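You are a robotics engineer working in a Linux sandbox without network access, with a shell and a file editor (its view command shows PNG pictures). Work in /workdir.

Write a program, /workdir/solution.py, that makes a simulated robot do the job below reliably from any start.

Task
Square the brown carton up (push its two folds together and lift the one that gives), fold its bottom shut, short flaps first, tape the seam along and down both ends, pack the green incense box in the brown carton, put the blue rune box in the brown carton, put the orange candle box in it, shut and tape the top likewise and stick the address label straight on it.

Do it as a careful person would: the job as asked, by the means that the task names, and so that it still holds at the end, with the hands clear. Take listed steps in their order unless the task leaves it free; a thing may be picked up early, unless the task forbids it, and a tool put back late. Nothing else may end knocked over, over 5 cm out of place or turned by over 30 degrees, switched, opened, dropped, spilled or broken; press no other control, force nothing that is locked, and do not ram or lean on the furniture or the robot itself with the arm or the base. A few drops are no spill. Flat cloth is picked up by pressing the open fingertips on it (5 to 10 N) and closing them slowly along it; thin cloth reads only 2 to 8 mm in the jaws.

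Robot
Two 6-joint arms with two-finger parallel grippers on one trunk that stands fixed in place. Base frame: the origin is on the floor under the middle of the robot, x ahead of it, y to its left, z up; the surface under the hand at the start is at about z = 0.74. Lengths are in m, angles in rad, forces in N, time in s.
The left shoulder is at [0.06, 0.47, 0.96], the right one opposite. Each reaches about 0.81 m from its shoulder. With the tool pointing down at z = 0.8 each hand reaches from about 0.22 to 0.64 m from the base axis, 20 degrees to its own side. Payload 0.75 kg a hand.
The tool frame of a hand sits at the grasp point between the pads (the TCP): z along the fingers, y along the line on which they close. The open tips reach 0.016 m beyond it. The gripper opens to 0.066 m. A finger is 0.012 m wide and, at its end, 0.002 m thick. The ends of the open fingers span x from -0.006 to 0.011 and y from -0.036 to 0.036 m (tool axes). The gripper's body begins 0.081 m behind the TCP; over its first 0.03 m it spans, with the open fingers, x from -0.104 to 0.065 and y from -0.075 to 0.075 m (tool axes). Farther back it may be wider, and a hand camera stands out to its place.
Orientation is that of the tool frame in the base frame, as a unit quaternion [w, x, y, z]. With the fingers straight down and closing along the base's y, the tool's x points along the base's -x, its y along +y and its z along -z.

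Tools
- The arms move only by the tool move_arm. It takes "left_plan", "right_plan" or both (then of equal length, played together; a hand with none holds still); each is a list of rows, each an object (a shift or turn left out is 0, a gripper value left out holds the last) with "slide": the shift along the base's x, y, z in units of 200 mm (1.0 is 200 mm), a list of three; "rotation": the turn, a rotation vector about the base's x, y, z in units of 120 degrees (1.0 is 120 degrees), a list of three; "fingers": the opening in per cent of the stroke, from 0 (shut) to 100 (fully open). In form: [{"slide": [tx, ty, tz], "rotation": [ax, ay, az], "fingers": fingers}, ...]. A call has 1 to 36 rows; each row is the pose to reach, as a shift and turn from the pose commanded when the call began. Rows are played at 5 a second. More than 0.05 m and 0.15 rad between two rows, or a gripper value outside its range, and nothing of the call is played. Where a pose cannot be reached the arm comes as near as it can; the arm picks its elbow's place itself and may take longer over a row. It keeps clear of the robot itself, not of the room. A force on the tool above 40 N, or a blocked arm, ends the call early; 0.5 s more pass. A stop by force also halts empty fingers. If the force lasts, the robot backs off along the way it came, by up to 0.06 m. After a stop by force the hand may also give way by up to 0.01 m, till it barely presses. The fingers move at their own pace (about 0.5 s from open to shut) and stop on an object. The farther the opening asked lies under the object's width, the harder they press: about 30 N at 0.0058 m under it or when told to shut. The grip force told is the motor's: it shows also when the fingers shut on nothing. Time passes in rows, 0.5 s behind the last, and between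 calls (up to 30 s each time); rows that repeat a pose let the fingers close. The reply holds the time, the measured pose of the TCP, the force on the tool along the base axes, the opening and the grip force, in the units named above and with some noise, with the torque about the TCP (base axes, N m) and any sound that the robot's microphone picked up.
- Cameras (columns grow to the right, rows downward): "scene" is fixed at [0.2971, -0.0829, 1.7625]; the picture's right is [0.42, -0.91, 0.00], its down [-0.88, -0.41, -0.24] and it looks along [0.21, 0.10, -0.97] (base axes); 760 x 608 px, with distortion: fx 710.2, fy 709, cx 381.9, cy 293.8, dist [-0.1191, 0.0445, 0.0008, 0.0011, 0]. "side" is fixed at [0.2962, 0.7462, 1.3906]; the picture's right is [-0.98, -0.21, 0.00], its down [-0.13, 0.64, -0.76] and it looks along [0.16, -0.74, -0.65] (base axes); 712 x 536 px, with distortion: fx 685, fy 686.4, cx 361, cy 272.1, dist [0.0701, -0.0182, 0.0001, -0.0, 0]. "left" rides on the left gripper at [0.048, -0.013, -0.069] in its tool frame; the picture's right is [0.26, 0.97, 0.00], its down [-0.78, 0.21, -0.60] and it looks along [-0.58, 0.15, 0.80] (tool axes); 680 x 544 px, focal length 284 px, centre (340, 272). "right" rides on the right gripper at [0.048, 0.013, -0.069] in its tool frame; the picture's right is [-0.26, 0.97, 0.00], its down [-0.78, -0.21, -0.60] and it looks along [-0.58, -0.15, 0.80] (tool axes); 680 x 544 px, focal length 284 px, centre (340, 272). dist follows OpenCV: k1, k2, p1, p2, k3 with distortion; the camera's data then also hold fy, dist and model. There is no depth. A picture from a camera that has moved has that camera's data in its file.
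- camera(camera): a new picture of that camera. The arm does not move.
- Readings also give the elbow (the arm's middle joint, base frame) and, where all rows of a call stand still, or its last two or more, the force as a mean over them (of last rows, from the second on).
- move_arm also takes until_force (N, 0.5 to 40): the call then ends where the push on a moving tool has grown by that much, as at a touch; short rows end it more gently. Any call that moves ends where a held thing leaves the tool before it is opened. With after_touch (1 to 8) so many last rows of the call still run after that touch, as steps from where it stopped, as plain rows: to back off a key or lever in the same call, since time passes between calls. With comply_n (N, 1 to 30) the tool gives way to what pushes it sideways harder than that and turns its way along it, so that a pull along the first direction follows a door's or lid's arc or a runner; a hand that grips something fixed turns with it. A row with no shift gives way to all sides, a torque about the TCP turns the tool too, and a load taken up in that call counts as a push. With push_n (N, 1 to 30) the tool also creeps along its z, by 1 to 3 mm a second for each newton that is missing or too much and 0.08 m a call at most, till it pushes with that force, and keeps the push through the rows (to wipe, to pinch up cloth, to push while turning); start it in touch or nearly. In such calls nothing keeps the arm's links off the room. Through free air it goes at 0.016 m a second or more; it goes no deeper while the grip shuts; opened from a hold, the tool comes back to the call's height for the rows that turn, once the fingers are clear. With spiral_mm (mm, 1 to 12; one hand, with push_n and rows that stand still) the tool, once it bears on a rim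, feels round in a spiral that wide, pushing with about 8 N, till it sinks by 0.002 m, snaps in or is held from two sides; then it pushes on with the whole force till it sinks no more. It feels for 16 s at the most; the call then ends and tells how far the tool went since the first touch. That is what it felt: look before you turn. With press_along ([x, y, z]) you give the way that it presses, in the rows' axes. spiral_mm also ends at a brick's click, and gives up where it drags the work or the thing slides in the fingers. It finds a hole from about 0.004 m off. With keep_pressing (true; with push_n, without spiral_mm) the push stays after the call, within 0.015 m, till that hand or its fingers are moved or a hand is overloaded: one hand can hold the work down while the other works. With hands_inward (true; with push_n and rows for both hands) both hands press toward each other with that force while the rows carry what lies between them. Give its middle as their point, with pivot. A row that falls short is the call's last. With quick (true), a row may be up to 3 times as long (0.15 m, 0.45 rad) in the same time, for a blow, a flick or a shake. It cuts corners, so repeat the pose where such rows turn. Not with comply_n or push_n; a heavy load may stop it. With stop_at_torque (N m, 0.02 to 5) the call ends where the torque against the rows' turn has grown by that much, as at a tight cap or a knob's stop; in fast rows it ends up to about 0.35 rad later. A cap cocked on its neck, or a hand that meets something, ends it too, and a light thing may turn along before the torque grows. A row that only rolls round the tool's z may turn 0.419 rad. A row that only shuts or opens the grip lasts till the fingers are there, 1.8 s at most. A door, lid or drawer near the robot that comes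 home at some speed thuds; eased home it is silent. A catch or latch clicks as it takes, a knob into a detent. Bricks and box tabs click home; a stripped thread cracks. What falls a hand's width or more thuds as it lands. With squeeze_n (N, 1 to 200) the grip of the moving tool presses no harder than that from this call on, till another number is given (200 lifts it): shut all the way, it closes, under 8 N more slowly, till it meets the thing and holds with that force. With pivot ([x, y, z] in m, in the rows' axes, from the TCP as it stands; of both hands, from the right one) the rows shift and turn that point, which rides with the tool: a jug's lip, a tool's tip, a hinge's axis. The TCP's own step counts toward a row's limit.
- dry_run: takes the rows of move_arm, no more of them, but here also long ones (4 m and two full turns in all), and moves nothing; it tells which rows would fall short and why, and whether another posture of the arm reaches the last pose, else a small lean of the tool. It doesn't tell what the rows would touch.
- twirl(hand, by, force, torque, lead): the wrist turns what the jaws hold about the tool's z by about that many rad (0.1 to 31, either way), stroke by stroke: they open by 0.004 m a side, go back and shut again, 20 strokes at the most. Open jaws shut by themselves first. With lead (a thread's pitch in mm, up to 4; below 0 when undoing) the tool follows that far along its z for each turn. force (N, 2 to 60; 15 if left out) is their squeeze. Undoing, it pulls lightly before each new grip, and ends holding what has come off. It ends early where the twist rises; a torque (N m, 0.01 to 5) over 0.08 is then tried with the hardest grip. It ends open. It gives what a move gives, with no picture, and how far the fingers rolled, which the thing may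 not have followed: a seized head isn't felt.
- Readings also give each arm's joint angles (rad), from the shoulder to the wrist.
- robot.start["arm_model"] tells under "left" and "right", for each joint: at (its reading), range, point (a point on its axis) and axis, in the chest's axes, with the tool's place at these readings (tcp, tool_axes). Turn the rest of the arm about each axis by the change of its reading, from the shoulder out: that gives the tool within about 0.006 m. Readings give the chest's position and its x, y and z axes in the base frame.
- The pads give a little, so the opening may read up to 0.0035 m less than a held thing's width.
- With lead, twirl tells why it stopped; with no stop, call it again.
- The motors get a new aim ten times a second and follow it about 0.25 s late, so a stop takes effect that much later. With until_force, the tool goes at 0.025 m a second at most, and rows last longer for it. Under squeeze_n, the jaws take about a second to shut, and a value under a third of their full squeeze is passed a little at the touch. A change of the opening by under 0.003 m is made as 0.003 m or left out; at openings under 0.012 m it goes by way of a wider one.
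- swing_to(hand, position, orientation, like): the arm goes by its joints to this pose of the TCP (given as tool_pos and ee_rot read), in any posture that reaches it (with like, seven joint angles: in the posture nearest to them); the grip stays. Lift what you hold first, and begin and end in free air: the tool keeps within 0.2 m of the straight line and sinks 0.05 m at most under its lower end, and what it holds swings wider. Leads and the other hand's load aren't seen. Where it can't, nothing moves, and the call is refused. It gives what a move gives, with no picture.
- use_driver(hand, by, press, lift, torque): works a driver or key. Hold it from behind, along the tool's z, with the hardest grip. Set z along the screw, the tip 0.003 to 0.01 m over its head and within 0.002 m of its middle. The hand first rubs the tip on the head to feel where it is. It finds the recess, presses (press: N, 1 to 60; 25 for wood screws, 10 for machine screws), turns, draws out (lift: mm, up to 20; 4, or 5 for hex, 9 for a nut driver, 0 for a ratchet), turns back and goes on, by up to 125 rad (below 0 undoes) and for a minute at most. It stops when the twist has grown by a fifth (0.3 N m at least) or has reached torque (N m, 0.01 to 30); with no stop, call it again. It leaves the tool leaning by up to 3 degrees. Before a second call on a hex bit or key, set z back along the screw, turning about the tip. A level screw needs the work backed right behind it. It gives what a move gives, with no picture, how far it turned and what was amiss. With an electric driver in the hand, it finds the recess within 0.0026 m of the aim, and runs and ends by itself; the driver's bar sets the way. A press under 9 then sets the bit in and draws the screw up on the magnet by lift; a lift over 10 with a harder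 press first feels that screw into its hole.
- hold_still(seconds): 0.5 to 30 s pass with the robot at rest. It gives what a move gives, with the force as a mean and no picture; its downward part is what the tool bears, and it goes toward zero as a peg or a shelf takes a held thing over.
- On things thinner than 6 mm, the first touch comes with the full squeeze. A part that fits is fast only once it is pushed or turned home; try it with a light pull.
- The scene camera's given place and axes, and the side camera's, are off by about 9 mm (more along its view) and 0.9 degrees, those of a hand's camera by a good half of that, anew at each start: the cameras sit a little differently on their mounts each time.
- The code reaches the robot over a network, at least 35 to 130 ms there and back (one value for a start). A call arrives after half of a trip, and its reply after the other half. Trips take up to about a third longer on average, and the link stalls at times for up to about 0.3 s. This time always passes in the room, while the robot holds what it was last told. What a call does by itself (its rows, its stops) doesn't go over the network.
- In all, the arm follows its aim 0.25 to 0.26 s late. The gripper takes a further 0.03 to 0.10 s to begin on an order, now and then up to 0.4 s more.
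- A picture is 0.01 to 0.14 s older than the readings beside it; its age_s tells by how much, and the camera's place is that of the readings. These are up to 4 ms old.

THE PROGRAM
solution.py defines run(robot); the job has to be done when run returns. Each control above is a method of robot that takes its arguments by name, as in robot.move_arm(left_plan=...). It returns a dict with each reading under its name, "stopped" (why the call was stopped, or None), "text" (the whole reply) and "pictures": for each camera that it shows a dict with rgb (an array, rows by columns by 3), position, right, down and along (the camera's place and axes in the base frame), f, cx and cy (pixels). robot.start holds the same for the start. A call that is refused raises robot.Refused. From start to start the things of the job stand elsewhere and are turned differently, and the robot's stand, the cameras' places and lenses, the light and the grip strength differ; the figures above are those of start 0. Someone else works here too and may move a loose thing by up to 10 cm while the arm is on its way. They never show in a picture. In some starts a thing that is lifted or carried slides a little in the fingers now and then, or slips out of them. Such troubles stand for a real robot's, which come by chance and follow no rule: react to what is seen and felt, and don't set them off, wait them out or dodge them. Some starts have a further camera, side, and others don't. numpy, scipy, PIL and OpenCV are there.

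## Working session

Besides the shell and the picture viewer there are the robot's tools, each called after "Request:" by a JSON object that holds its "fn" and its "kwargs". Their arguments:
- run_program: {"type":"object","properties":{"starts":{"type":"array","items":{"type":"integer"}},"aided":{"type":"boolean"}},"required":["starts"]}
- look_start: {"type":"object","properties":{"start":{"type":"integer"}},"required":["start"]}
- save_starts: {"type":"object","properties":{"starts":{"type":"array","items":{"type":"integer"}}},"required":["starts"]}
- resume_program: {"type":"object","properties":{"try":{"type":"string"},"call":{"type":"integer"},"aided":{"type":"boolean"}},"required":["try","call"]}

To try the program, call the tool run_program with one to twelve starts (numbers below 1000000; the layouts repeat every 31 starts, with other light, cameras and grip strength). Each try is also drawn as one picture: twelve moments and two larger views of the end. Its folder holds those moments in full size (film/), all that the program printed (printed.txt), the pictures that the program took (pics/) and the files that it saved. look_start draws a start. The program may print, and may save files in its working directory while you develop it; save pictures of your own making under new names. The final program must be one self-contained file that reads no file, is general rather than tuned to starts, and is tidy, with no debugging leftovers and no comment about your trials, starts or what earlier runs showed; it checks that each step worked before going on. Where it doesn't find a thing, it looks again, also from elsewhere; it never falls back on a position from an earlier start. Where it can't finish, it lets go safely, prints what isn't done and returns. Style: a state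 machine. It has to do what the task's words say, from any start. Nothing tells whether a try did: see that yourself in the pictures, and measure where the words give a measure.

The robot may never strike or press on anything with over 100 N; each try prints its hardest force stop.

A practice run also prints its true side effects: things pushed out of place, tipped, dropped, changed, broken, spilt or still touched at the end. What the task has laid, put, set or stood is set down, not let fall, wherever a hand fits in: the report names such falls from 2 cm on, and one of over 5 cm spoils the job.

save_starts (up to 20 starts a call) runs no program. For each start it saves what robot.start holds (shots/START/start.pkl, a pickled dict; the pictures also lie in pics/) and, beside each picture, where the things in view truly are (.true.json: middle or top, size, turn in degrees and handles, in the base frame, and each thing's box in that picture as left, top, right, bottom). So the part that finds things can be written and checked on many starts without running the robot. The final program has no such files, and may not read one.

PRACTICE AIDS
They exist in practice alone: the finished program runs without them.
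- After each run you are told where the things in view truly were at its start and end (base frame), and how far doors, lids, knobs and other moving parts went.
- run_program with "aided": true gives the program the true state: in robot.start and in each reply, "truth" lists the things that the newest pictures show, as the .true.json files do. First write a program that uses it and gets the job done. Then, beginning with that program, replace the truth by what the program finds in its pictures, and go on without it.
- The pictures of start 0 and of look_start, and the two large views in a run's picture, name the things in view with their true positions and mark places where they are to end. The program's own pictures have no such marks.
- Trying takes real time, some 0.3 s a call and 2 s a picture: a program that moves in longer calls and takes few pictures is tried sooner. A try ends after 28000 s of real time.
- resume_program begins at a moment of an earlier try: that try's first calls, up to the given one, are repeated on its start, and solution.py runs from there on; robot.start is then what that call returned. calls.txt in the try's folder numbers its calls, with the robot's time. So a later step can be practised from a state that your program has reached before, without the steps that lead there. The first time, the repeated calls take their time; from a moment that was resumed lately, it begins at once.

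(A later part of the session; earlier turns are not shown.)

```bash
cd /workdir && ls && wc -l p/*.py && cat p/h_tape.py
```

```text
__pycache__
an1.py
an10.py
an11.py
an12.py
an2.py
an3.py
an4.py
an5.py
an6.py
an7.py
an8.py
an9.py
ck.py
core.py
crop.py
e1.py
ed.py
ex
last.sh
lib.py
mk.sh
mosaic.py
off.py
old
p
par.sh
pics
rd.py
res.sh
runs
sent.py
shots
show.sh
sl.sh
sm.sh
solution.py
src
start0
t1.py
t10.py
t11.py
t12.py
t13.py
t14.py
t15.py
t16.py
t17.py
t18.py
t19.py
t2.py
t20.py
t21.py
t22.py
t23.py
t24.py
t25.py
t26.py
t27.py
t28.py
t29.py
t3.py
t30.py
t31.py
t32.py
t33.py
t4.py
t40.py
t41.py
t42.py
t43.py
t44.py
t45.py
t46.py
t5.py
t6.py
t7.py
t8.py
t8b.py
t9.py
v
   240 p/a_math.py
   247 p/b_things.py
   293 p/c_sight.py
   253 p/d_motion.py
   123 p/e_plan.py
   314 p/f_cell.py
   435 p/g_carton.py
   344 p/h_tape.py
   265 p/i_pack.py
   213 p/j_job.py
   116 p/z_dbg.py
  2843 total


# ------------------------------------------------------------------ taping

ON_WALL, ON_TOP, TAIL = HALF_LENGTH + ROLLER, BOARD - 0.0005 + ROLLER, -0.046     # places of the roller's middle
BRINK, LANDING = -0.004, -0.106                         # at the top of an end, and at the start of the seam
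PRIED = ((0.0001, 0.0003, 0.002, 0.004, 0.008), (0, 2, 9, 16, 25))      # jaws' extra opening, and the gun's turn in them
TAPE_SHOWS = 0.18                                       # by so much tape is stronger in colour than card
SLIPPING = (0.008, 0.003, 0.008, 0.025, 0.07, 0.025)    # spreads of a thing's pose between the fingers
LEANS = (-15, -8, -22)                                  # of the fingers on the gun's handle


def gun_grip(lean):
    """The tool in the gun's frame: only the pads are on the handle, as near to the roll as leaves that free to turn."""
    return touch(Pose(), vec(-0.177 + 0.0008 * lean, 0.032, -0.0135), aim(0, lean, 180)).pose


class Strip:
    """The gun hand's steps for a strip: up the right end, along the seam, down the left end, and the cut.

    A hard push across the gun pries the jaws open, so on the ends it lies as flat as the table and the arm allow:
    at the slopes steep and low at the strip's ends, and flatter towards the top.
    """

    def __init__(self, top, grasp, steep, low):
        self.top, self.grasp = top, grasp
        self.steep, self.low = (steep, min(176, steep + 18)), (low, max(-4, low - 16))
        self.along = self.level = 0.0       # how far off the carton has been felt to be

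    def at(self, x, z, slope=92, ahead=0.0, down=0.0):
        gun = self.top @ Pose((x + self.along, 0, z + self.level), Rx(rad(-90)) @ Rz(rad(180 - slope)))
        return Step(gun @ self.grasp.inv(), self.top.R @ vec(ahead, 0, -down), self.grasp.p)

    def up(self, z, force=0.0, off=0.0):
        return self.at(-ON_WALL - off, z, np.interp(z, (TAIL, 0), self.steep), force)

    def down(self, z, force=0.0, off=0.0):
        return self.at(ON_WALL + off, z, np.interp(z, (TAIL, 0), self.low), -force)

    def roller(self, hand, sag):
        """Where the roller is, by the pose of the hand and the degrees that the gun sags between the jaws."""
        hand = self.top.inv() @ hand
        lever = hand.R @ self.grasp.p
        return hand.p + Ry(math.copysign(rad(sag), lever[0])) @ lever - vec(self.along, 0, self.level)

    def lower(self):
        return [self.at(-ON_WALL - 0.025, 0.03), self.up(0, off=0.025), self.up(TAIL, off=0.016)]

    def hop(self, x, z):
        """From there at the right end's top to over the seam."""
        return [self.at(x - 0.004, z + 0.012, self.steep[1]), self.at(min(x, -0.115), 0.03, 125), self.at(LANDING, 0.028)]

    def begin(self):
        at = self.at
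        return [at(-0.095, ON_TOP, 92, 0, 9), at(-0.02, ON_TOP, 92, 0, 9), at(-0.01, ON_TOP), at(-0.008, ON_TOP + 0.012)]

    def go_on(self):
        at = self.at
        return [at(-0.018, ON_TOP + 0.008), at(-0.016, ON_TOP), at(-0.012, ON_TOP, 90, 0, 9), at(0.054, ON_TOP, 68, 0, 9),
                at(0.114, ON_TOP, 50, 0, 8), at(0.123, ON_TOP, 47, 0, 3), at(0.138, ON_TOP, 22 + self.low[1] / 2),
                self.down(BRINK, off=0.014)]

    def cut(self):
        return [self.at(ON_WALL, TAIL, 66, -3), self.at(ON_WALL + 0.04, TAIL, 66), self.at(ON_WALL + 0.045, 0.07, 68)]

    def steps(self):
        return (self.lower() + [self.up(TAIL)] + self.hop(-ON_WALL, 0) + self.begin() + self.go_on()
                + [self.down(BRINK), self.down(TAIL)] + self.cut())


def holding_shut(top, lean):
    """The other hand's steps: its open fingers press both long flaps down, one on either side of the seam."""
    def at(x, z, force=0.0):
        return touch(top, vec(x, 0, z), aim(180, lean), REAR_CORNER, -Z * force)

    return [at(0.05, 0.075), at(0.05, 0.05), at(0.05, 0.003, 18), at(0.05, 0.006), at(0.055, 0.04), at(0.1, 0.05)]


def bracing(top, x, heading, lean):
    """Then it steadies the carton from the far flap, beside the tape."""
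    def at(z, force=0.0):
        return touch(top, vec(x, -0.058, z), aim(heading, lean), REAR_CORNER, -Z * force)

    return [at(0.035), at(0.003), at(0.003, 22), at(0.003), at(0.04)]


class TapeWork(CartonWork):
    """Fetching the tape gun, taping the seam with it and putting it back."""

    def __init__(self, robot):
        super().__init__(robot)
        self.gun_home = None            # where the gun belongs while it is in use

    def regrasp(self, arm, views, pivots):
        """Learn from pictures how the thing in a hand lies. It may have slid along its x, and pivoted by one of these angles."""
        held, pin, pivot, slide = Thing(arm.thing.name, arm.thing.parts, arm.grasp), Pose(X * 0.003), 0, 0

        def score(pivot, slide):
            held.put(arm.pose @ pin @ Pose(R=Ry(rad(pivot))) @ pin.inv() @ Pose(arm.grasp.R[:, 0] * slide), SLIPPING)
            return showing(held, views, self.things)

        for _ in range(2):
            pivot = max(pivots, key=lambda pivot: score(pivot, slide))
            slide = max(np.r_[-0.012:0.04:0.004], key=lambda slide: score(pivot, slide))
        score(pivot, slide)
        fit([held], views, self.things, (12, 8, 4, 2))
        seen = agreement(held, views, self.things) > SURE * 0.7
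        if seen:
            arm.carry(arm.thing, arm.pose.inv() @ held.pose)
        return seen

    def take(self, arm, thing, grasp, least):
        """Close a hand on a thing that it has been put around."""
        self.grip([arm], 0)
        if arm.width < least:
            raise Trouble(f"the {arm.hand} hand has missed the {thing.name}")
        arm.carry(thing, grasp)
        arm.origin = arm.aim
        self.things = [other for other in self.things if other is not thing]

    def release(self, arm, opening):
        arm.carry(None)
        self.grip([arm], opening)

    # -------------------------------------------------------------- the gun

    def carry_gun(self, goal):
        """Take the gun to a posture so that its weight twists it least between the pads.

        If need be, the wrist turns over on the way while it is nearly straight and the forearm nearly level.
        """
        arm = self.right
        start, detours = arm.goal, [[]]
        for lift, pitch, share in around((0.3, 0, 0.6, -0.3), (0, 0.15, 0.3, -0.15), (0.5, 0, 1)):
            level = (start[0] + (goal[0] - start[0]) * share, lift, math.pi / 2 - lift - pitch)
            detours.append([vec(*level, q[3], math.copysign(0.25, q[4]), q[5]) for q in (start, goal)])

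        def cost(vias):
            ends = [start, *vias, goal]
            R = arm.fk(np.vstack([np.linspace(a, b, 12) for a, b in zip(ends, ends[1:])])).R
            twist = np.abs((np.cross(R @ arm.load[1], Z) * R[..., 1]).sum(-1)).max() * self.gun.weight
            return max(twist, 0.15) + 0.004 * np.abs(np.diff(ends, axis=0)).sum()

        self.travel(arm, goal, detours=sorted(detours, key=cost))

    def tipping(self, home, lying, hanging, twist, towards, swivel, tilt):
        """Steps from over the lying gun to the lifted one, given the grip for either. It is first stood up on its toe.

        Where the wrist cannot turn far enough, the gun lies a little twisted about the grip.
        """
        home = home @ flat_pose(*lying.p[:2], rad(twist)) @ Pose(-lying.p * (1, 1, 0))
        corners, side = np.vstack([part.corners() for part in self.gun.parts]), Rz(rad(towards)) @ X
        toe, steps = corners[np.argmax(corners @ (side - Z))], []
        for t in np.linspace(0, 1, 7):
            gun = Pose(toe, Rz(rad(swivel) * t ** 1.5) @ rv(np.cross(Z, side) * rad(tilt) * t)) @ Pose(-toe)
            gun = gun.moved(Z * (corners[:, 2].min() - (gun @ corners)[:, 2].min()))
            steps.append(Step(home @ gun @ lying.toward(hanging, t)))
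        return ([steps[0].moved(home.R @ vec(-0.005, 0, 0.055))] + steps
                + [steps[-1].moved(Z * 0.03), steps[-1].moved(Z * 0.08)])

    def gun_way(self, home, grips):
        """The best way to take the gun from a pose, or lay it there, with one of these pairs of grips."""
        arm, gun = self.right, self.gun
        solids, touchable = self.surroundings(gun, *self.trays), [self.table] + solids_of(self.trays)
        held = gun.balls(grips[0][1].inv())

        def room(postures):
            return np.minimum(clearance(arm.cover(postures, 0.04), solids, touchable),
                              clearance(arm.cover(postures, 0.02, held), solids) + 0.005)

        options = around(range(len(grips)), (0, 8, -8, 15, -15), (0, 25, -25, 50, -50, 65, -65), range(-120, 121, 30),
                         (79, 70))
        way = best_way(arm, lambda k, *rest: self.tipping(home, *grips[k], *rest), options, room,
                       strays((0, 0, 0, 0, 79), (0.04, 0.006, 0.001, 0.0008, 0.012)))
        if way is None:
            raise NoWay("the tape gun is out of reach")
        return way

    def fetching(self):
        """The best way to take the gun from where it lies, and the grip that it gives."""
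        grips = [(gun_grip(lean),) * 2 for lean in LEANS]
        way = self.gun_way(self.gun.pose, grips)
        return way, grips[way.option[0]][0]

    def take_gun(self):
        arm, gun = self.right, self.gun
        self.spot(gun)
        way, grip = self.fetching()
        self.approach({arm: way}, 0.04)
        self.confirm(gun, arm)
        steps = self.tipping(gun.pose, grip, grip, *way.option[1:])
        self.follow({arm: [steps[1].toward(steps[0], 0.25)]}, 0.015)
        self.settle(arm)
        self.follow({arm: [steps[1].moved(-Z * 0.001)]}, 0.004)
        self.take(arm, gun, grip.inv(), 0.012)
        self.gun_home = self.gun_home or gun.pose
        arm.load = (Z * 4, arm.grasp @ vec(-0.175, 0.04, 0))
        self.follow({arm: steps[2:-2]}, 0.012)
        arm.carry(gun, arm.grasp)
        self.follow({arm: steps[-2:]}, 0.012)

    def put_gun_back(self):
        """Stand the gun on its toe and lay it down; if need be, it pivots between the pads as it goes down."""
        arm, gun = self.right, self.gun
        grip = arm.grasp.inv()
        way = self.gun_way(self.gun_home, [(grip, grip)] + [(Pose(grip.p, gun_grip(lean).R), grip) for lean in LEANS])
        self.carry_gun(way.postures[-1])
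        self.follow({arm: [way.steps[-2], way.steps[-3].moved(Z * 0.012)]}, 0.02)
        self.settle(arm)
        self.follow({arm: way.steps[-3:-2]}, 0.004)
        arm.load = (Z * 4, arm.grasp @ vec(-0.175, 0.04, 0))
        self.follow({arm: way.steps[-4:0:-1]}, 0.012)
        gun.put(self.gun_home @ gun.rest.inv())
        self.release(arm, 0.04)
        self.follow({arm: way.steps[:1]})
        self.things.append(gun)
        self.rest(arm)
        if self.track(gun, self.visit(arm, gun.centre) + [self.picture(self.scene)]) < SURE:
            self.spot(gun)
        astray = norm(gun.centre - self.gun_home @ gun.pose.inv() @ gun.centre)
        if astray > 0.04 or gun.pose.gap(self.gun_home)[1] > rad(26):
            raise Trouble("the tape gun has not come to lie in its place")
        self.gun_home = None

    # -------------------------------------------------------------- the seam

    def taping_ways(self, grasp):
        """Ways for the gun hand, and for the other one holding and bracing."""
        left, right, carton = self.left, self.right, self.carton
        if abs(wrap(carton.ground.yaw - rad(132))) > rad(25):
            raise NoWay("the carton is turned the wrong way for taping")
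        held, solids = self.gun.balls(grasp), self.obstacles(carton, self.gun)
        tape = best_way(right, lambda *slopes: Strip(carton.top, grasp, *slopes).steps(),
                        around((172, 162, 152, 147, 141, 134), (2, 10, 14, 17, 20, 23, 27, 35)),
                        lambda postures: clearance(right.cover(postures, 0.02, held), solids),
                        strays((172, 2), (0.003, 0.01)), enough=0.006)
        if tape is None:
            raise NoWay("the seam is out of the gun's reach")
        along = (carton.top.inv() @ right.fk(tape.postures[::3]).p)[:, 0]
        first, second = [swept(right.cover(tape.postures[::3][part], 0.02, held)) for part in (along < 0, along > -0.06)]
        hold = self.plan(left, lambda lean: holding_shut(carton.top, lean), around((45, 55, 35, 25)), strays(45, [0.003]),
                         moving=[carton], opening=STROKE, other=first, least=-0.005)
        brace = self.plan(left, lambda *option: bracing(carton.top, *option),
                          around((-0.03, 0.02, 0.06), (135, 120, 150), (58, 50, 66)),
                          strays((-0.03, 135, 58), (0.5, 0.002, 0.004)), moving=[carton], other=second, least=-0.005)
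        return {"tape": tape, "hold": hold, "brace": brace}

    def taping_place(self):
        def place(ahead, aside, turn):
            return flat_pose(max(0.455, self.edge + 0.08) + ahead, aside, rad(124 + turn))

        return self.place_for(partial(self.taping_ways, self.fetching()[1].inv()),
                              around((0, 0.02, 0.04, -0.02), (-0.07, -0.09, -0.05, -0.025, 0, 0.03), (0, 8, 16)), place,
                              strays((0, -0.07, 0), (1.5, 1.5, 0.003)))

    def poise_gun(self):
        """Hang the gun beside the seam's end. It pivots between the pads as it is carried, so look how it hangs."""
        left, right = self.left, self.right
        for pivots in (np.r_[-60:40:3], np.r_[-6:7:3], (0,)):
            self.carry_gun(self.taping_ways(right.grasp)["tape"].postures[0])
            self.settle(right)
            before, roll = right.grasp, right.pose @ right.grasp @ self.gun.parts[1].pose.p
            views = self.glance(left, roll, 0.27, deg(self.carton.ground.yaw) - 205, 55) + [self.picture(self.scene)]
            if not self.regrasp(right, views, pivots):
                raise Trouble("the tape gun is not to be made out in the hand")
            if before.gap(right.grasp)[0] < 0.008:
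                break

    def tape(self):
        """Lay one strip. It is sound if it rips off the roll low on the first end and does not snap from there to the cut."""
        left, right, carton = self.left, self.right, self.carton
        self.poise_gun()
        tape, hold, brace = self.taping_ways(right.grasp).values()
        holds = self.come_to(carton, {left: hold}, STROKE)[left]
        strip, width = Strip(carton.top, right.grasp, *tape.option), right.width
        low_sounds = []

        def roller():
            return strip.roller(right.pose, np.interp(right.width - width, *PRIED))

        def go(steps, pace=0.008):
            self.follow({right: steps}, pace)

        def roll(wall, z, goal, force):
            """Meet an end wall at a height and roll along it to another; gives the height asked for last."""
            self.settle(right)
            go([wall(z), wall(z, 2)])
            x, way = roller()[0], np.sign(goal - z)
            strip.along += np.clip(x - math.copysign(ON_WALL, x), -0.012, 0.012)
            go([wall(z, force - 1)])
            for _ in range(14):
                height = roller()[2]
                if way > 0 and height < TAIL + 0.012:
                    low_sounds.append(self.listen())
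                if (goal - height) * way < 0.002:
                    break
                z += way * np.clip((goal - height) * way, 0.005, 0.011)
                go([wall(z, force)])
            return z

        self.follow({left: holds[1:3]}, 0.006)
        carton.expect(**{name: (90, 0) for name in carton.FLAPS})
        go(strip.lower(), 0.015)
        self.listen()
        z = roll(strip.up, TAIL, BRINK, 8)
        go(strip.hop(roller()[0], z))
        self.settle(right)
        go([strip.at(LANDING, ON_TOP), strip.at(LANDING, ON_TOP, 92, 0.5, 8)])
        strip.level += np.clip(roller()[2] - ON_TOP, -0.006, 0.006)
        go(strip.begin())

        self.follow({left: holds[3:]}, 0.012)
        self.travel(left, brace.postures[0], 0)
        self.follow({left: brace.anew()[1:3]}, 0.008)
        go(strip.go_on())
        roll(strip.down, BRINK, TAIL, 7)
        snapped = "snap" in self.listen()
        go(strip.cut())
        self.follow({left: brace.anew()[3:]}, 0.01)
        self.carry_gun(tape.postures[0])
        return any(low_sounds) and not snapped

    def tape_shows(self, views, line, aside):
        """For points on a line of the carton: how much stronger their colour is than that so far aside (nan if hidden)."""
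        points = self.carton.top @ (line[:, None] + Y * vec(-0.007, 0.007, -aside, aside)[:, None])
        votes = []
        for view in views:
            seen, strength = view.shows(points), View.sample(view.strength, view.project(points))
            card = np.median(strength[:, 2:][seen[:, 2:]]) if seen[:, 2:].any() else np.nan
            votes.append(np.where(seen[:, :2].all(1), strength[:, :2].min(1) - card, np.nan))
        return np.fmax.reduce(votes)

    def look_at_tape(self):
        """Whether tape covers the whole seam, and whether it goes down the left end; also reads the long flaps."""
        carton, views = self.carton, self.look_round()
        share = self.locate(views, **{name: (90, 0) for name in carton.FLAPS})
        seam = self.tape_shows(views, np.linspace((-0.1, 0, BOARD), (0.1, 0, BOARD), 17), 0.062)
        if share < SURE or (seam > TAPE_SHOWS).mean() < 0.3:
            if self.locate(views, near=(50, 25), far=(50, 25)) < SURE:
                raise Trouble("the carton is not as expected")
            return False, False
        facing = [view for view in views if (carton.top.inv() @ view.pose.p)[0] > HALF_LENGTH + 0.08] or views
        tail = self.tape_shows(facing, np.linspace((HALF_LENGTH, 0, -0.008), (HALF_LENGTH, 0, -0.036), 5), 0.05)
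        return not (seam < TAPE_SHOWS).any(), not (tail < TAPE_SHOWS).any()
```

```bash
cd /workdir && cat p/j_job.py && cat p/z_dbg.py && cat v/x.py v/tt.py v/one.py && cat mk.sh res.sh sm.sh
```

```text
# ------------------------------------------------------------------ the job

class State(Enum):
    SURVEY = "find the things"
    LINE_UP = "line the flat carton up"
    SQUARE = "square the carton"
    STAND = "stand the carton up"
    TRUE_UP = "shear the carton till it is true"
    TURN = "turn the carton"
    SHORT_FLAPS = "fold the short flaps"
    LONG_FLAPS = "fold the long flaps"
    CREASE = "press the long flaps in"
    TAKE_GUN = "take the tape gun"
    TAPE = "tape the seam"
    PUT_GUN = "put the tape gun back"
    INSPECT_TAPE = "inspect the tape"
    TIP_OVER = "tip the carton over"
    SPREAD = "spread the top flaps"
    PICK = "pick a box up"
    STOW = "put a box into the carton"
    PEEL = "take the label"
    STICK = "stick the label on"
    INSPECT_LABEL = "inspect the label"
    RECOVER = "let go and look again"
    DONE = "done"


class Job(PackWork):
    """The state machine. Each state acts and looks at the outcome; what is seen decides on the next state."""

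    PATIENCE = 10       # visits to any one state

    def __init__(self, robot):
        super().__init__(robot)
        self.surveyed = self.tape_laid = self.labelled = False
        self.goal = None                # the place that the carton is to be taken to
        self.guises = []                # the carton before and after the step that went wrong
        self.dropped = []               # boxes that have slipped from the fingers
        self.strips = []                # whether each of those on the seam in work has sounded right
        self.tries = 0                  # that are left with the present grip on the tape gun
        self.visits = Counter()

    # -------------------------------------------------------------- transitions

    @property
    def holder(self):
        return next((arm for arm in self.arms if arm.thing), None)

    @property
    def unpacked(self):
        return [box for box in self.boxes if box not in self.carton.contents]

    def unspread(self):
        """Two opposite flaps that are still in the way of packing, if any."""
        pairs = (("far", "near"), ("left", "right"))
        return next((names for names in pairs if max(map(self.carton.flap, names)) > -25), None)

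    def off_station(self):
        """The station if the carton stands too far from it; else None."""
        shift, turn = self.footing.gap(self.station())
        return None if shift < 0.03 and turn < rad(9) else self.station()

    def by_way_of(self, place, state):
        """That state, unless the carton has to be taken to a place first."""
        self.goal = place
        return state if place is None else State.LINE_UP if self.carton.lying else State.TURN

    def due(self):
        """The state that comes next, by what is known of the things."""
        carton, held = self.carton, self.holder and self.holder.thing
        if not self.surveyed:
            return State.SURVEY
        folded = min(carton.flap("near"), carton.flap("far"))
        if self.tape_laid:
            return State.INSPECT_TAPE
        if held is self.gun:
            return State.TAPE if self.tries and not carton.taped and folded >= CREASED else State.PUT_GUN
        if held:
            return State.STICK if held is self.label else State.STOW
        if self.gun_home:
            return State.TAKE_GUN
        if carton.lying and carton.skew < 65:
            return self.by_way_of(self.berth() if carton.skew < 20 else None, State.SQUARE)
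        if carton.lying:
            return State.STAND
        if carton.skew < 87 - 4 * self.visits[State.TRUE_UP] and carton.flap("left") < BENT:
            return State.TRUE_UP
        if carton.bottom_shut and self.unpacked:
            return self.by_way_of(self.off_station(), State.SPREAD if self.unspread() else State.PICK)
        if not carton.taped:
            if min(carton.flap("left"), carton.flap("right")) < max(44, 56 - 6 * self.visits[State.SHORT_FLAPS]):
                return self.by_way_of(self.off_station(), State.SHORT_FLAPS)
            if folded < CREASED:
                return self.by_way_of(self.off_station(), State.LONG_FLAPS if folded < BENT else State.CREASE)
            return self.by_way_of(self.taping_place(), State.TAKE_GUN)
        if not carton.bottom_shut:
            return self.by_way_of(self.tipping_place(), State.TIP_OVER)
        if self.label_laid:
            return State.INSPECT_LABEL
        return State.DONE if self.labelled else self.by_way_of(self.labelling_place(), State.PEEL)

    # -------------------------------------------------------------- actions

    def do(self, state):
        actions = {
            State.SURVEY: self.begin,
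            State.LINE_UP: lambda: self.line_up(self.goal),
            State.SQUARE: self.square,
            State.STAND: self.stand,
            State.TRUE_UP: self.stand,
            State.TURN: lambda: self.turn(self.goal),
            State.SHORT_FLAPS: self.fold_short_flaps,
            State.LONG_FLAPS: self.fold_long_flaps,
            State.CREASE: self.crease_long_flaps,
            State.TAKE_GUN: self.arm_with_gun,
            State.TAPE: self.seal,
            State.PUT_GUN: self.put_gun_back,
            State.INSPECT_TAPE: self.inspect_tape,
            State.TIP_OVER: self.tip_over,
            State.SPREAD: lambda: self.spread(self.unspread()),
            State.PICK: lambda: self.pick(self.unpacked[0]),
            State.STOW: lambda: self.stow(self.holder),
            State.PEEL: self.peel,
            State.STICK: self.stick,
            State.INSPECT_LABEL: self.inspect_label,
            State.RECOVER: self.recover,
        }
        actions[state]()

    def begin(self):
        for arm in self.arms:
            self.resume(arm)
        self.rest()
        self.survey()
        self.surveyed = True

    def arm_with_gun(self):
        self.tries = 3
        self.take_gun()

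    def seal(self):
        """Lay a strip. With the seam out of reach, the gun is to go back for a fresh start."""
        self.tries -= 1
        try:
            self.strips.append(self.tape())
        except NoWay:
            self.tries = 0
            raise
        self.tape_laid = True

    def inspect_tape(self):
        """One sound strip will do. Flawed ones mend each other, so less is asked the more there are."""
        covered, down_the_end = self.look_at_tape()
        count, self.tape_laid = len(self.strips), False
        if covered and (down_the_end or count > 4) and (self.strips[-1] or count > 2):
            self.carton.taped, self.strips = True, []

    def inspect_label(self):
        self.labelled, self.label_laid = self.label_is_on(), False

    def recover(self):
        """Let go of what is not being carried, draw back, and look what has become of things."""
        for arm in self.arms:
            if arm.thing and arm.thing is not self.label and arm.width < 0.005:
                self.dropped += [arm.thing] * (arm.thing in self.boxes)
                arm.carry(None)
            if not arm.thing and (arm.width > 0.001 or self.label_laid):
                self.grip([arm], min(STROKE, arm.width + 0.02))
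            self.withdraw(arm)
            self.resume(arm)
        if self.surveyed:
            self.reread(self.guises)
        while self.dropped:
            self.retrieve(self.dropped[0])
            self.dropped.pop(0)

    def wind_up(self):
        """Put back what is still held, take the hands clear and say what is not done."""
        carton = self.carton
        for action in (self.put_gun_back if self.right.thing is self.gun else
                       lambda: self.holder and self.put_down(self.holder), self.rest):
            try:
                action()
            except Trouble as trouble:
                print(f"Trouble as I wound up: {trouble}")
        done = {"square the carton": carton.skew > 65, "shut and tape its bottom": carton.bottom_shut or carton.taped,
                **{f"pack the {box.name}": box in carton.contents for box in self.boxes},
                "shut and tape its top": carton.bottom_shut and carton.taped, "stick the label on": self.labelled,
                "put the tape gun back": not self.gun_home}
        undone = [step for step, is_done in done.items() if not is_done]
        print("Not done: " + "; ".join(undone) if undone else "The job is done.")

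    def run(self):
        state = self.due()
        while state is not State.DONE and self.visits[state] < self.PATIENCE:
            self.visits[state] += 1
            before = self.carton.guise
            try:
                self.do(state)
                before = self.carton.guise
                state = self.due()
            except (Trouble, ValueError) as trouble:
                print(f"Trouble as I tried to {state.value}: {trouble}")
                if state is not State.RECOVER:
                    self.guises = [self.carton.guise, before]
                state = State.RECOVER
        self.wind_up()


def run(robot):
    Job(robot).run()


# ---- debugging aids (development builds only)
import base64, io, pickle, time, traceback, zlib
np.set_printoptions(precision=4, suppress=True, linewidth=170)
_LOG = open('log.txt', 'w')
def log(*a): print(*a, file=_LOG); _LOG.flush()
REC, TRUTH, LIVE, CALL0, RESUME, OPT = [], {}, set(), [0], None, {'stop': None, 'side': False, 'hook': None}
def ncall(): return CALL0[0] + len(REC)
def _see(r):
    if 'truth' in r:
        LIVE.clear()
        for t in r['truth']: TRUTH[t['name']] = t; LIVE.add(t['name']); SEEN[t['name']] = ncall()
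SEEN = {}
_call = Body.call
def _dcall(self, name, **kw):
    try: r = _call(self, name, **kw)
    except Trouble as e: REC.append((name, None, {})); log('  #%d' % ncall(), e); raise
    REC.append((name, kw.get('camera'), {k: v for k, v in r.items() if k not in ('pictures', 'text')}))
    _see(r)
    if r.get('stopped'): log('  #%d STOP' % ncall(), r['stopped'][:150])
    for k in r:
        if ('reach' in k or 'hear' in k) and r[k] and str(r[k]).replace('rip', '').replace('snap', '').strip(', '): log('  #%d' % ncall(), k, r[k])
    return r
Body.call = _dcall
def tground(t, turn=0): return flat_pose(t['centre'][0], t['centre'][1], rad(t['yaw'] + turn))
def mm(v): return '(' + ','.join('%.0f' % (x * 1e3) for x in v) + ')'
def true_carton(since=0):
    T = {n: t for n, t in TRUTH.items() if n.startswith('brown carton') and 'inside' not in n}; W = ['left', 'right', 'front', 'back']
    live = [n for n in T if SEEN[n] >= ncall() - since or n in LIVE]
    if len(live) < 3: return None
    walls = sorted([n for n in T if n.endswith('wall')], key=lambda n: -SEEN[n])
    th = 90 if not walls else 180 - T[walls[0]]['now'] if 'back' in walls[0] else T[walls[0]]['now']
    c, pts, fl = Carton(), {}, {}
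    for end, s in (('bottom', 1), ('top', -1)):
        fl[end] = [T.get(f'brown carton {w} {end} flap', {'now': 0})['now'] for w in W]; c.form.value[:] = [th] + fl[end]; S = c.shape()
        for i, w in enumerate(W):
            pts['brown carton' if w == 'front' else f'brown carton {w} wall'] = S[i].pose.p; pts[f'brown carton {w} {end} flap'] = S[4 + i].pose.p * (1, 1, s)
    a, d = np.array([pts[n] for n in live]), np.array([T[n]['centre'] for n in live])
    R = Rotation.align_vectors(d - d.mean(0), a - a.mean(0))[0].as_matrix()
    return Pose(d.mean(0) - R @ a.mean(0), R) @ Pose(-X * WIDTH / 2 * math.cos(rad(th))), th, fl
def report(j, since=3):
    c = j.carton; s = f"M {mm(c.middle.p)} h{deg(c.ground.yaw):.0f} " + ' '.join('%.0f' % v for v in c.form.value); t = true_carton(since)
    if t:
        P, th, fl = t; tilt = deg(math.acos(min(1, np.abs(P.R[2]).max()))); f = fl['top' if c.bottom_shut else 'bottom']; o = fl['bottom' if c.bottom_shut else 'top']
        if c.bottom_shut: f = [f[0], f[1], f[3], f[2]]
        s += f" | T d{mm(c.middle.p - P.p)} dh{deg(wrap(c.ground.yaw - P.yaw)):.1f} tilt{tilt:.0f} {th:.0f} " + ' '.join('%.0f' % v for v in f) + ' / ' + ' '.join('%.0f' % v for v in o)
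    return s
def st(a): return f"{a.hand[0]} tip{mm(a.pose @ TIP)} err{mm(a.pose @ TIP - a.aim @ TIP)} w{a.width * 1e3:.1f}"
def _wrap(cls, name, after):
    f = getattr(cls, name)
    def g(self, *a, **k):
        r = f(self, *a, **k); after(self, r, *a, **k); return r
    setattr(cls, name, g)
SHARES = []
_wrap(Cell, 'track', lambda j, r, th, *a, **k: SHARES.append(r))
_wrap(Cell, 'confirm', lambda j, r, th, *a: NOTES.append('cf%.2f' % SHARES[-1]))
_wrap(Cell, 'watch', lambda j, r, **k: NOTES.append('w%.2f' % SHARES[-1]))
_wrap(Body, 'feel', lambda j, r, *a: NOTES.append('feel' + mm(r.values())))
_agree = agreement
def agreement(*a, **k):
    r = _agree(*a, **k); AG[:] = [r]; return r
AG = [0]
def gun_error(j):
    t, c = TRUTH.get('red tape gun'), true_carton(3)
    if j.right.thing is not j.gun or 'red tape gun' not in LIVE or not c: return ''
    M = j.carton.middle.inv() @ j.right.pose @ j.right.grasp; P = c[0].inv()
    if j.carton.bottom_shut: P = Pose(R=Rx(math.pi)) @ P
    dc, dh = M @ vec(-0.141, 0.05, 0) - P @ vec(*t['centre']), M @ vec(-0.235, 0.032, 0) - P @ vec(*t['handles'][0]); return mm(dc + (dc - dh) * 1.5)
_wrap(TapeWork, 'regrasp', lambda j, r, a, *k: NOTES.append('rg%.2f/%.0f' % (AG[0], deg(lg(a.grasp.R @ Rx(math.pi))[1])) + gun_error(j)))
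_wrap(TapeWork, 'tape_shows', lambda j, r, *a: NOTES.append(''.join('?' if x != x else '#' if x > TAPE_SHOWS else '.' for x in r) + '%.2f' % np.nanmin(np.r_[r, 9])))
_wrap(TapeWork, 'tape', lambda j, r: NOTES.append('OK' if r else 'FLAWED'))
NOTES = []
def rel(j, name, pose):
    t, c = TRUTH.get(name), true_carton(3)
    if not t or not c or name not in LIVE: return name[:5] + '?'
    P = c[0] @ Pose(R=Rx(math.pi)); return f"{name[:5]}{mm(P.inv() @ vec(*t['centre']))}{wrap(t['yaw'] - deg(P.yaw), 90):.0f}"
_wrap(PackWork, 'stow', lambda j, r, a: NOTES.append('tr%.2f ' % SHARES[-1] + ' '.join(rel(j, b.name, None) for b in list(j.carton.contents)[-1:])))
_wrap(PackWork, 'label_is_on', lambda j, r: NOTES.append(f"{r} tr{SHARES[-1]:.2f} " + rel(j, 'address label', None) + ' M%.1f' % deg(wrap(j.label.pose.yaw - j.carton.ground.yaw, math.pi))))
_wrap(PackWork, 'stick', lambda j, r: NOTES.append(f"tr{SHARES[-1]:.2f} {j.label_hold}"))
_wrap(TapeWork, 'take', lambda j, r, a, *k: NOTES.append('w%.1f' % (a.width * 1e3)))
_wrap(TapeWork, 'put_gun_back', lambda j, r: NOTES.append('tr%.2f' % SHARES[-1]))
class _P(pickle.Pickler):
    def persistent_id(s, o):
        if o is s.robot: return 'robot'
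        if isinstance(o, type) and globals().get(o.__name__) is o and o.__module__ == Pose.__module__: return o.__name__
class _U(pickle.Unpickler):
    def persistent_load(s, n): return s.robot if n == 'robot' else globals()[n]
def checkpoint(j, name):
    with open('ck_%04d_%s.pkl' % (ncall(), name), 'wb') as f: p = _P(f, 4); p.robot = j.robot; p.dump((ncall(), {k: v for k, v in j.__dict__.items() if not callable(v)}, TRUTH, SEEN))
_do = Job.do
class Halt(BaseException): pass
def _ddo(self, state):
    if OPT['stop'] and OPT['stop'](self, state): checkpoint(self, state.name); raise Halt
    checkpoint(self, state.name); n = ncall(); NOTES.clear()
    try: _do(self, state)
    except Trouble as e:
        tb = traceback.extract_tb(e.__traceback__); log(f'{n} {state.name} TROUBLE #{ncall()} {e}', [f.name for f in tb[1:] if f.name not in ('g', 'do', '<lambda>')][-3:], *NOTES, 'last%.2f' % (SHARES or [0])[-1], report(self)); raise
    log(f'{n} {state.name}', *NOTES, report(self))
Job.do = _ddo
def side(j):
    try: j.call('camera', camera='side')
    except Trouble: j.call('camera', camera='scene')
def restore(robot):
    u = _U(io.BytesIO(zlib.decompress(base64.b64decode(RESUME)))); u.robot = robot; n, d, T, S = u.load(); CALL0[0] = n; TRUTH.update(T); SEEN.update(S)
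    class Blank:
        start = None
    j = Job.__new__(Job); keep = Body.__init__; Body.__init__ = lambda s, r: None; Job.__init__(j, robot); Body.__init__ = keep; j.__dict__.update(d)
    for old, new in zip([j.gun, j.feeder, j.leaflet] + j.boxes, [make_gun(), make_feeder(), make_leaflet()] + []): old.parts = new.parts
    return j
def run(robot):
    _see(robot.start); j = restore(robot) if RESUME else Job(robot)
    try: (OPT['hook'] or Job.run)(j)
    except Halt: pass
    except Exception: log(traceback.format_exc())
    finally: checkpoint(j, 'END'); pickle.dump(({k: v for k, v in robot.start.items() if k not in ('pictures', 'text')}, REC), open('rec.pkl', 'wb')); log('calls', ncall(), 'cpu %.0f' % time.process_time())
OPT['stop']=lambda j,s: j.visits[State.RECOVER]>4 or j.visits[s]>{State.TURN:8,State.PICK:6,State.STOW:5,State.TAPE:6}.get(s,4)
import sys as _sys
_fo = Body.follow
TT = {'all': False, 'line': []}
def _dfo(j, paths, *a, **k):
    h = len(j.heard); _fo(j, paths, *a, **k); f = _sys._getframe(1)
    if f.f_code.co_name != 'go' or j.right.thing is not j.gun: return
    a = j.right; U = j.carton.top.inv(); g = TRUTH.get('red tape gun'); tc = true_carton(0); M = U @ a.pose @ a.grasp; F = f.f_back
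    while F.f_code.co_name != 'tape': F = F.f_back
    s = j.heard[h:].replace('rip', 'r').replace('snap', 'S').replace(', ', '')
    if not g: r = F.f_locals['roller'](); TT['line'].append(f"{r[0]*1e3:.0f},{r[2]*1e3:.0f}{s}"); return
    c, hd = U @ vec(*g['centre']), U @ vec(*g['handles'][0]); d, m = c - hd, M.R @ vec(0.094, 0.018, 0); th = wrap(math.atan2(d[0], d[2]) - math.atan2(m[0], m[2]))
    r = c + Ry(th) @ M.R @ vec(0.141, -0.05, 0); r[1] += (d - m)[1] * 1.5; car = U @ tc[0].p + Z * 0.0505 if tc else np.zeros(3); r = r - car
    if TT['all']: log('   ', f.f_back.f_lineno % 100, f"c{mm(car[:2])} w{a.width * 1e3:.1f} est{mm(F.f_locals['roller']())} true{mm(r)} {deg(th):.0f}", s)
    TT['line'].append(f"{r[0]*1e3:.0f},{r[2]*1e3:.0f}" + (f"/{deg(th):.0f}" if abs(th) > 0.06 else '') + s)
Body.follow = _dfo
_wrap(TapeWork, 'taping_ways', lambda j, r, g: TW.__setitem__(0, r['tape'].option))
TW = [0]
_wrap(TapeWork, 'tape', lambda j, r: (log('   ', TW[0], ' '.join(TT['line'])), TT['line'].clear()))
OPT['stop']=lambda j,s: j.visits[State.INSPECT_TAPE]>N0[0] if N0 else N0.append(j.visits[State.INSPECT_TAPE])
N0=[]
#!/bin/bash
cat p/[a-y]_*.py p/z_dbg.py "$@" > solution.py; python3 -m py_compile solution.py
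#!/bin/bash
# res.sh RUN CALL [python lines]: build a solution that goes on from a checkpoint
f=$(ls runs/$1*/ck_$(printf %04d $2)_*.pkl | head -1); echo $f
python3 -c "
import sys,zlib,base64; print('RESUME =',repr(base64.b64encode(zlib.compress(open('$f','rb').read())).decode()))" > v/res.py
shift; shift; for l in "$@"; do if [ -f "$l" ]; then cat "$l"; else echo "$l"; fi; done >> v/res.py
./mk.sh v/res.py
#!/bin/bash
# sm.sh [n]: short logs
for d in $(ls -d runs/*/ | sort | tail -${1:-1}); do echo "== $d"; grep -E "${G:-.}" $d/log.txt | grep -vE "${V:-^$}" | sed -E 's/ M \([^|]*\| T d[^ ]* dh[^ ]* tilt0//; s/ M \(.*//; s/ 90 90 90 90 90 \/.*//; s/ \/ [-0-9 ]*$//' | cut -c1-${W:-420}; grep -v "^Trouble" $d/printed.txt | tail -3 | cut -c1-300; done
```

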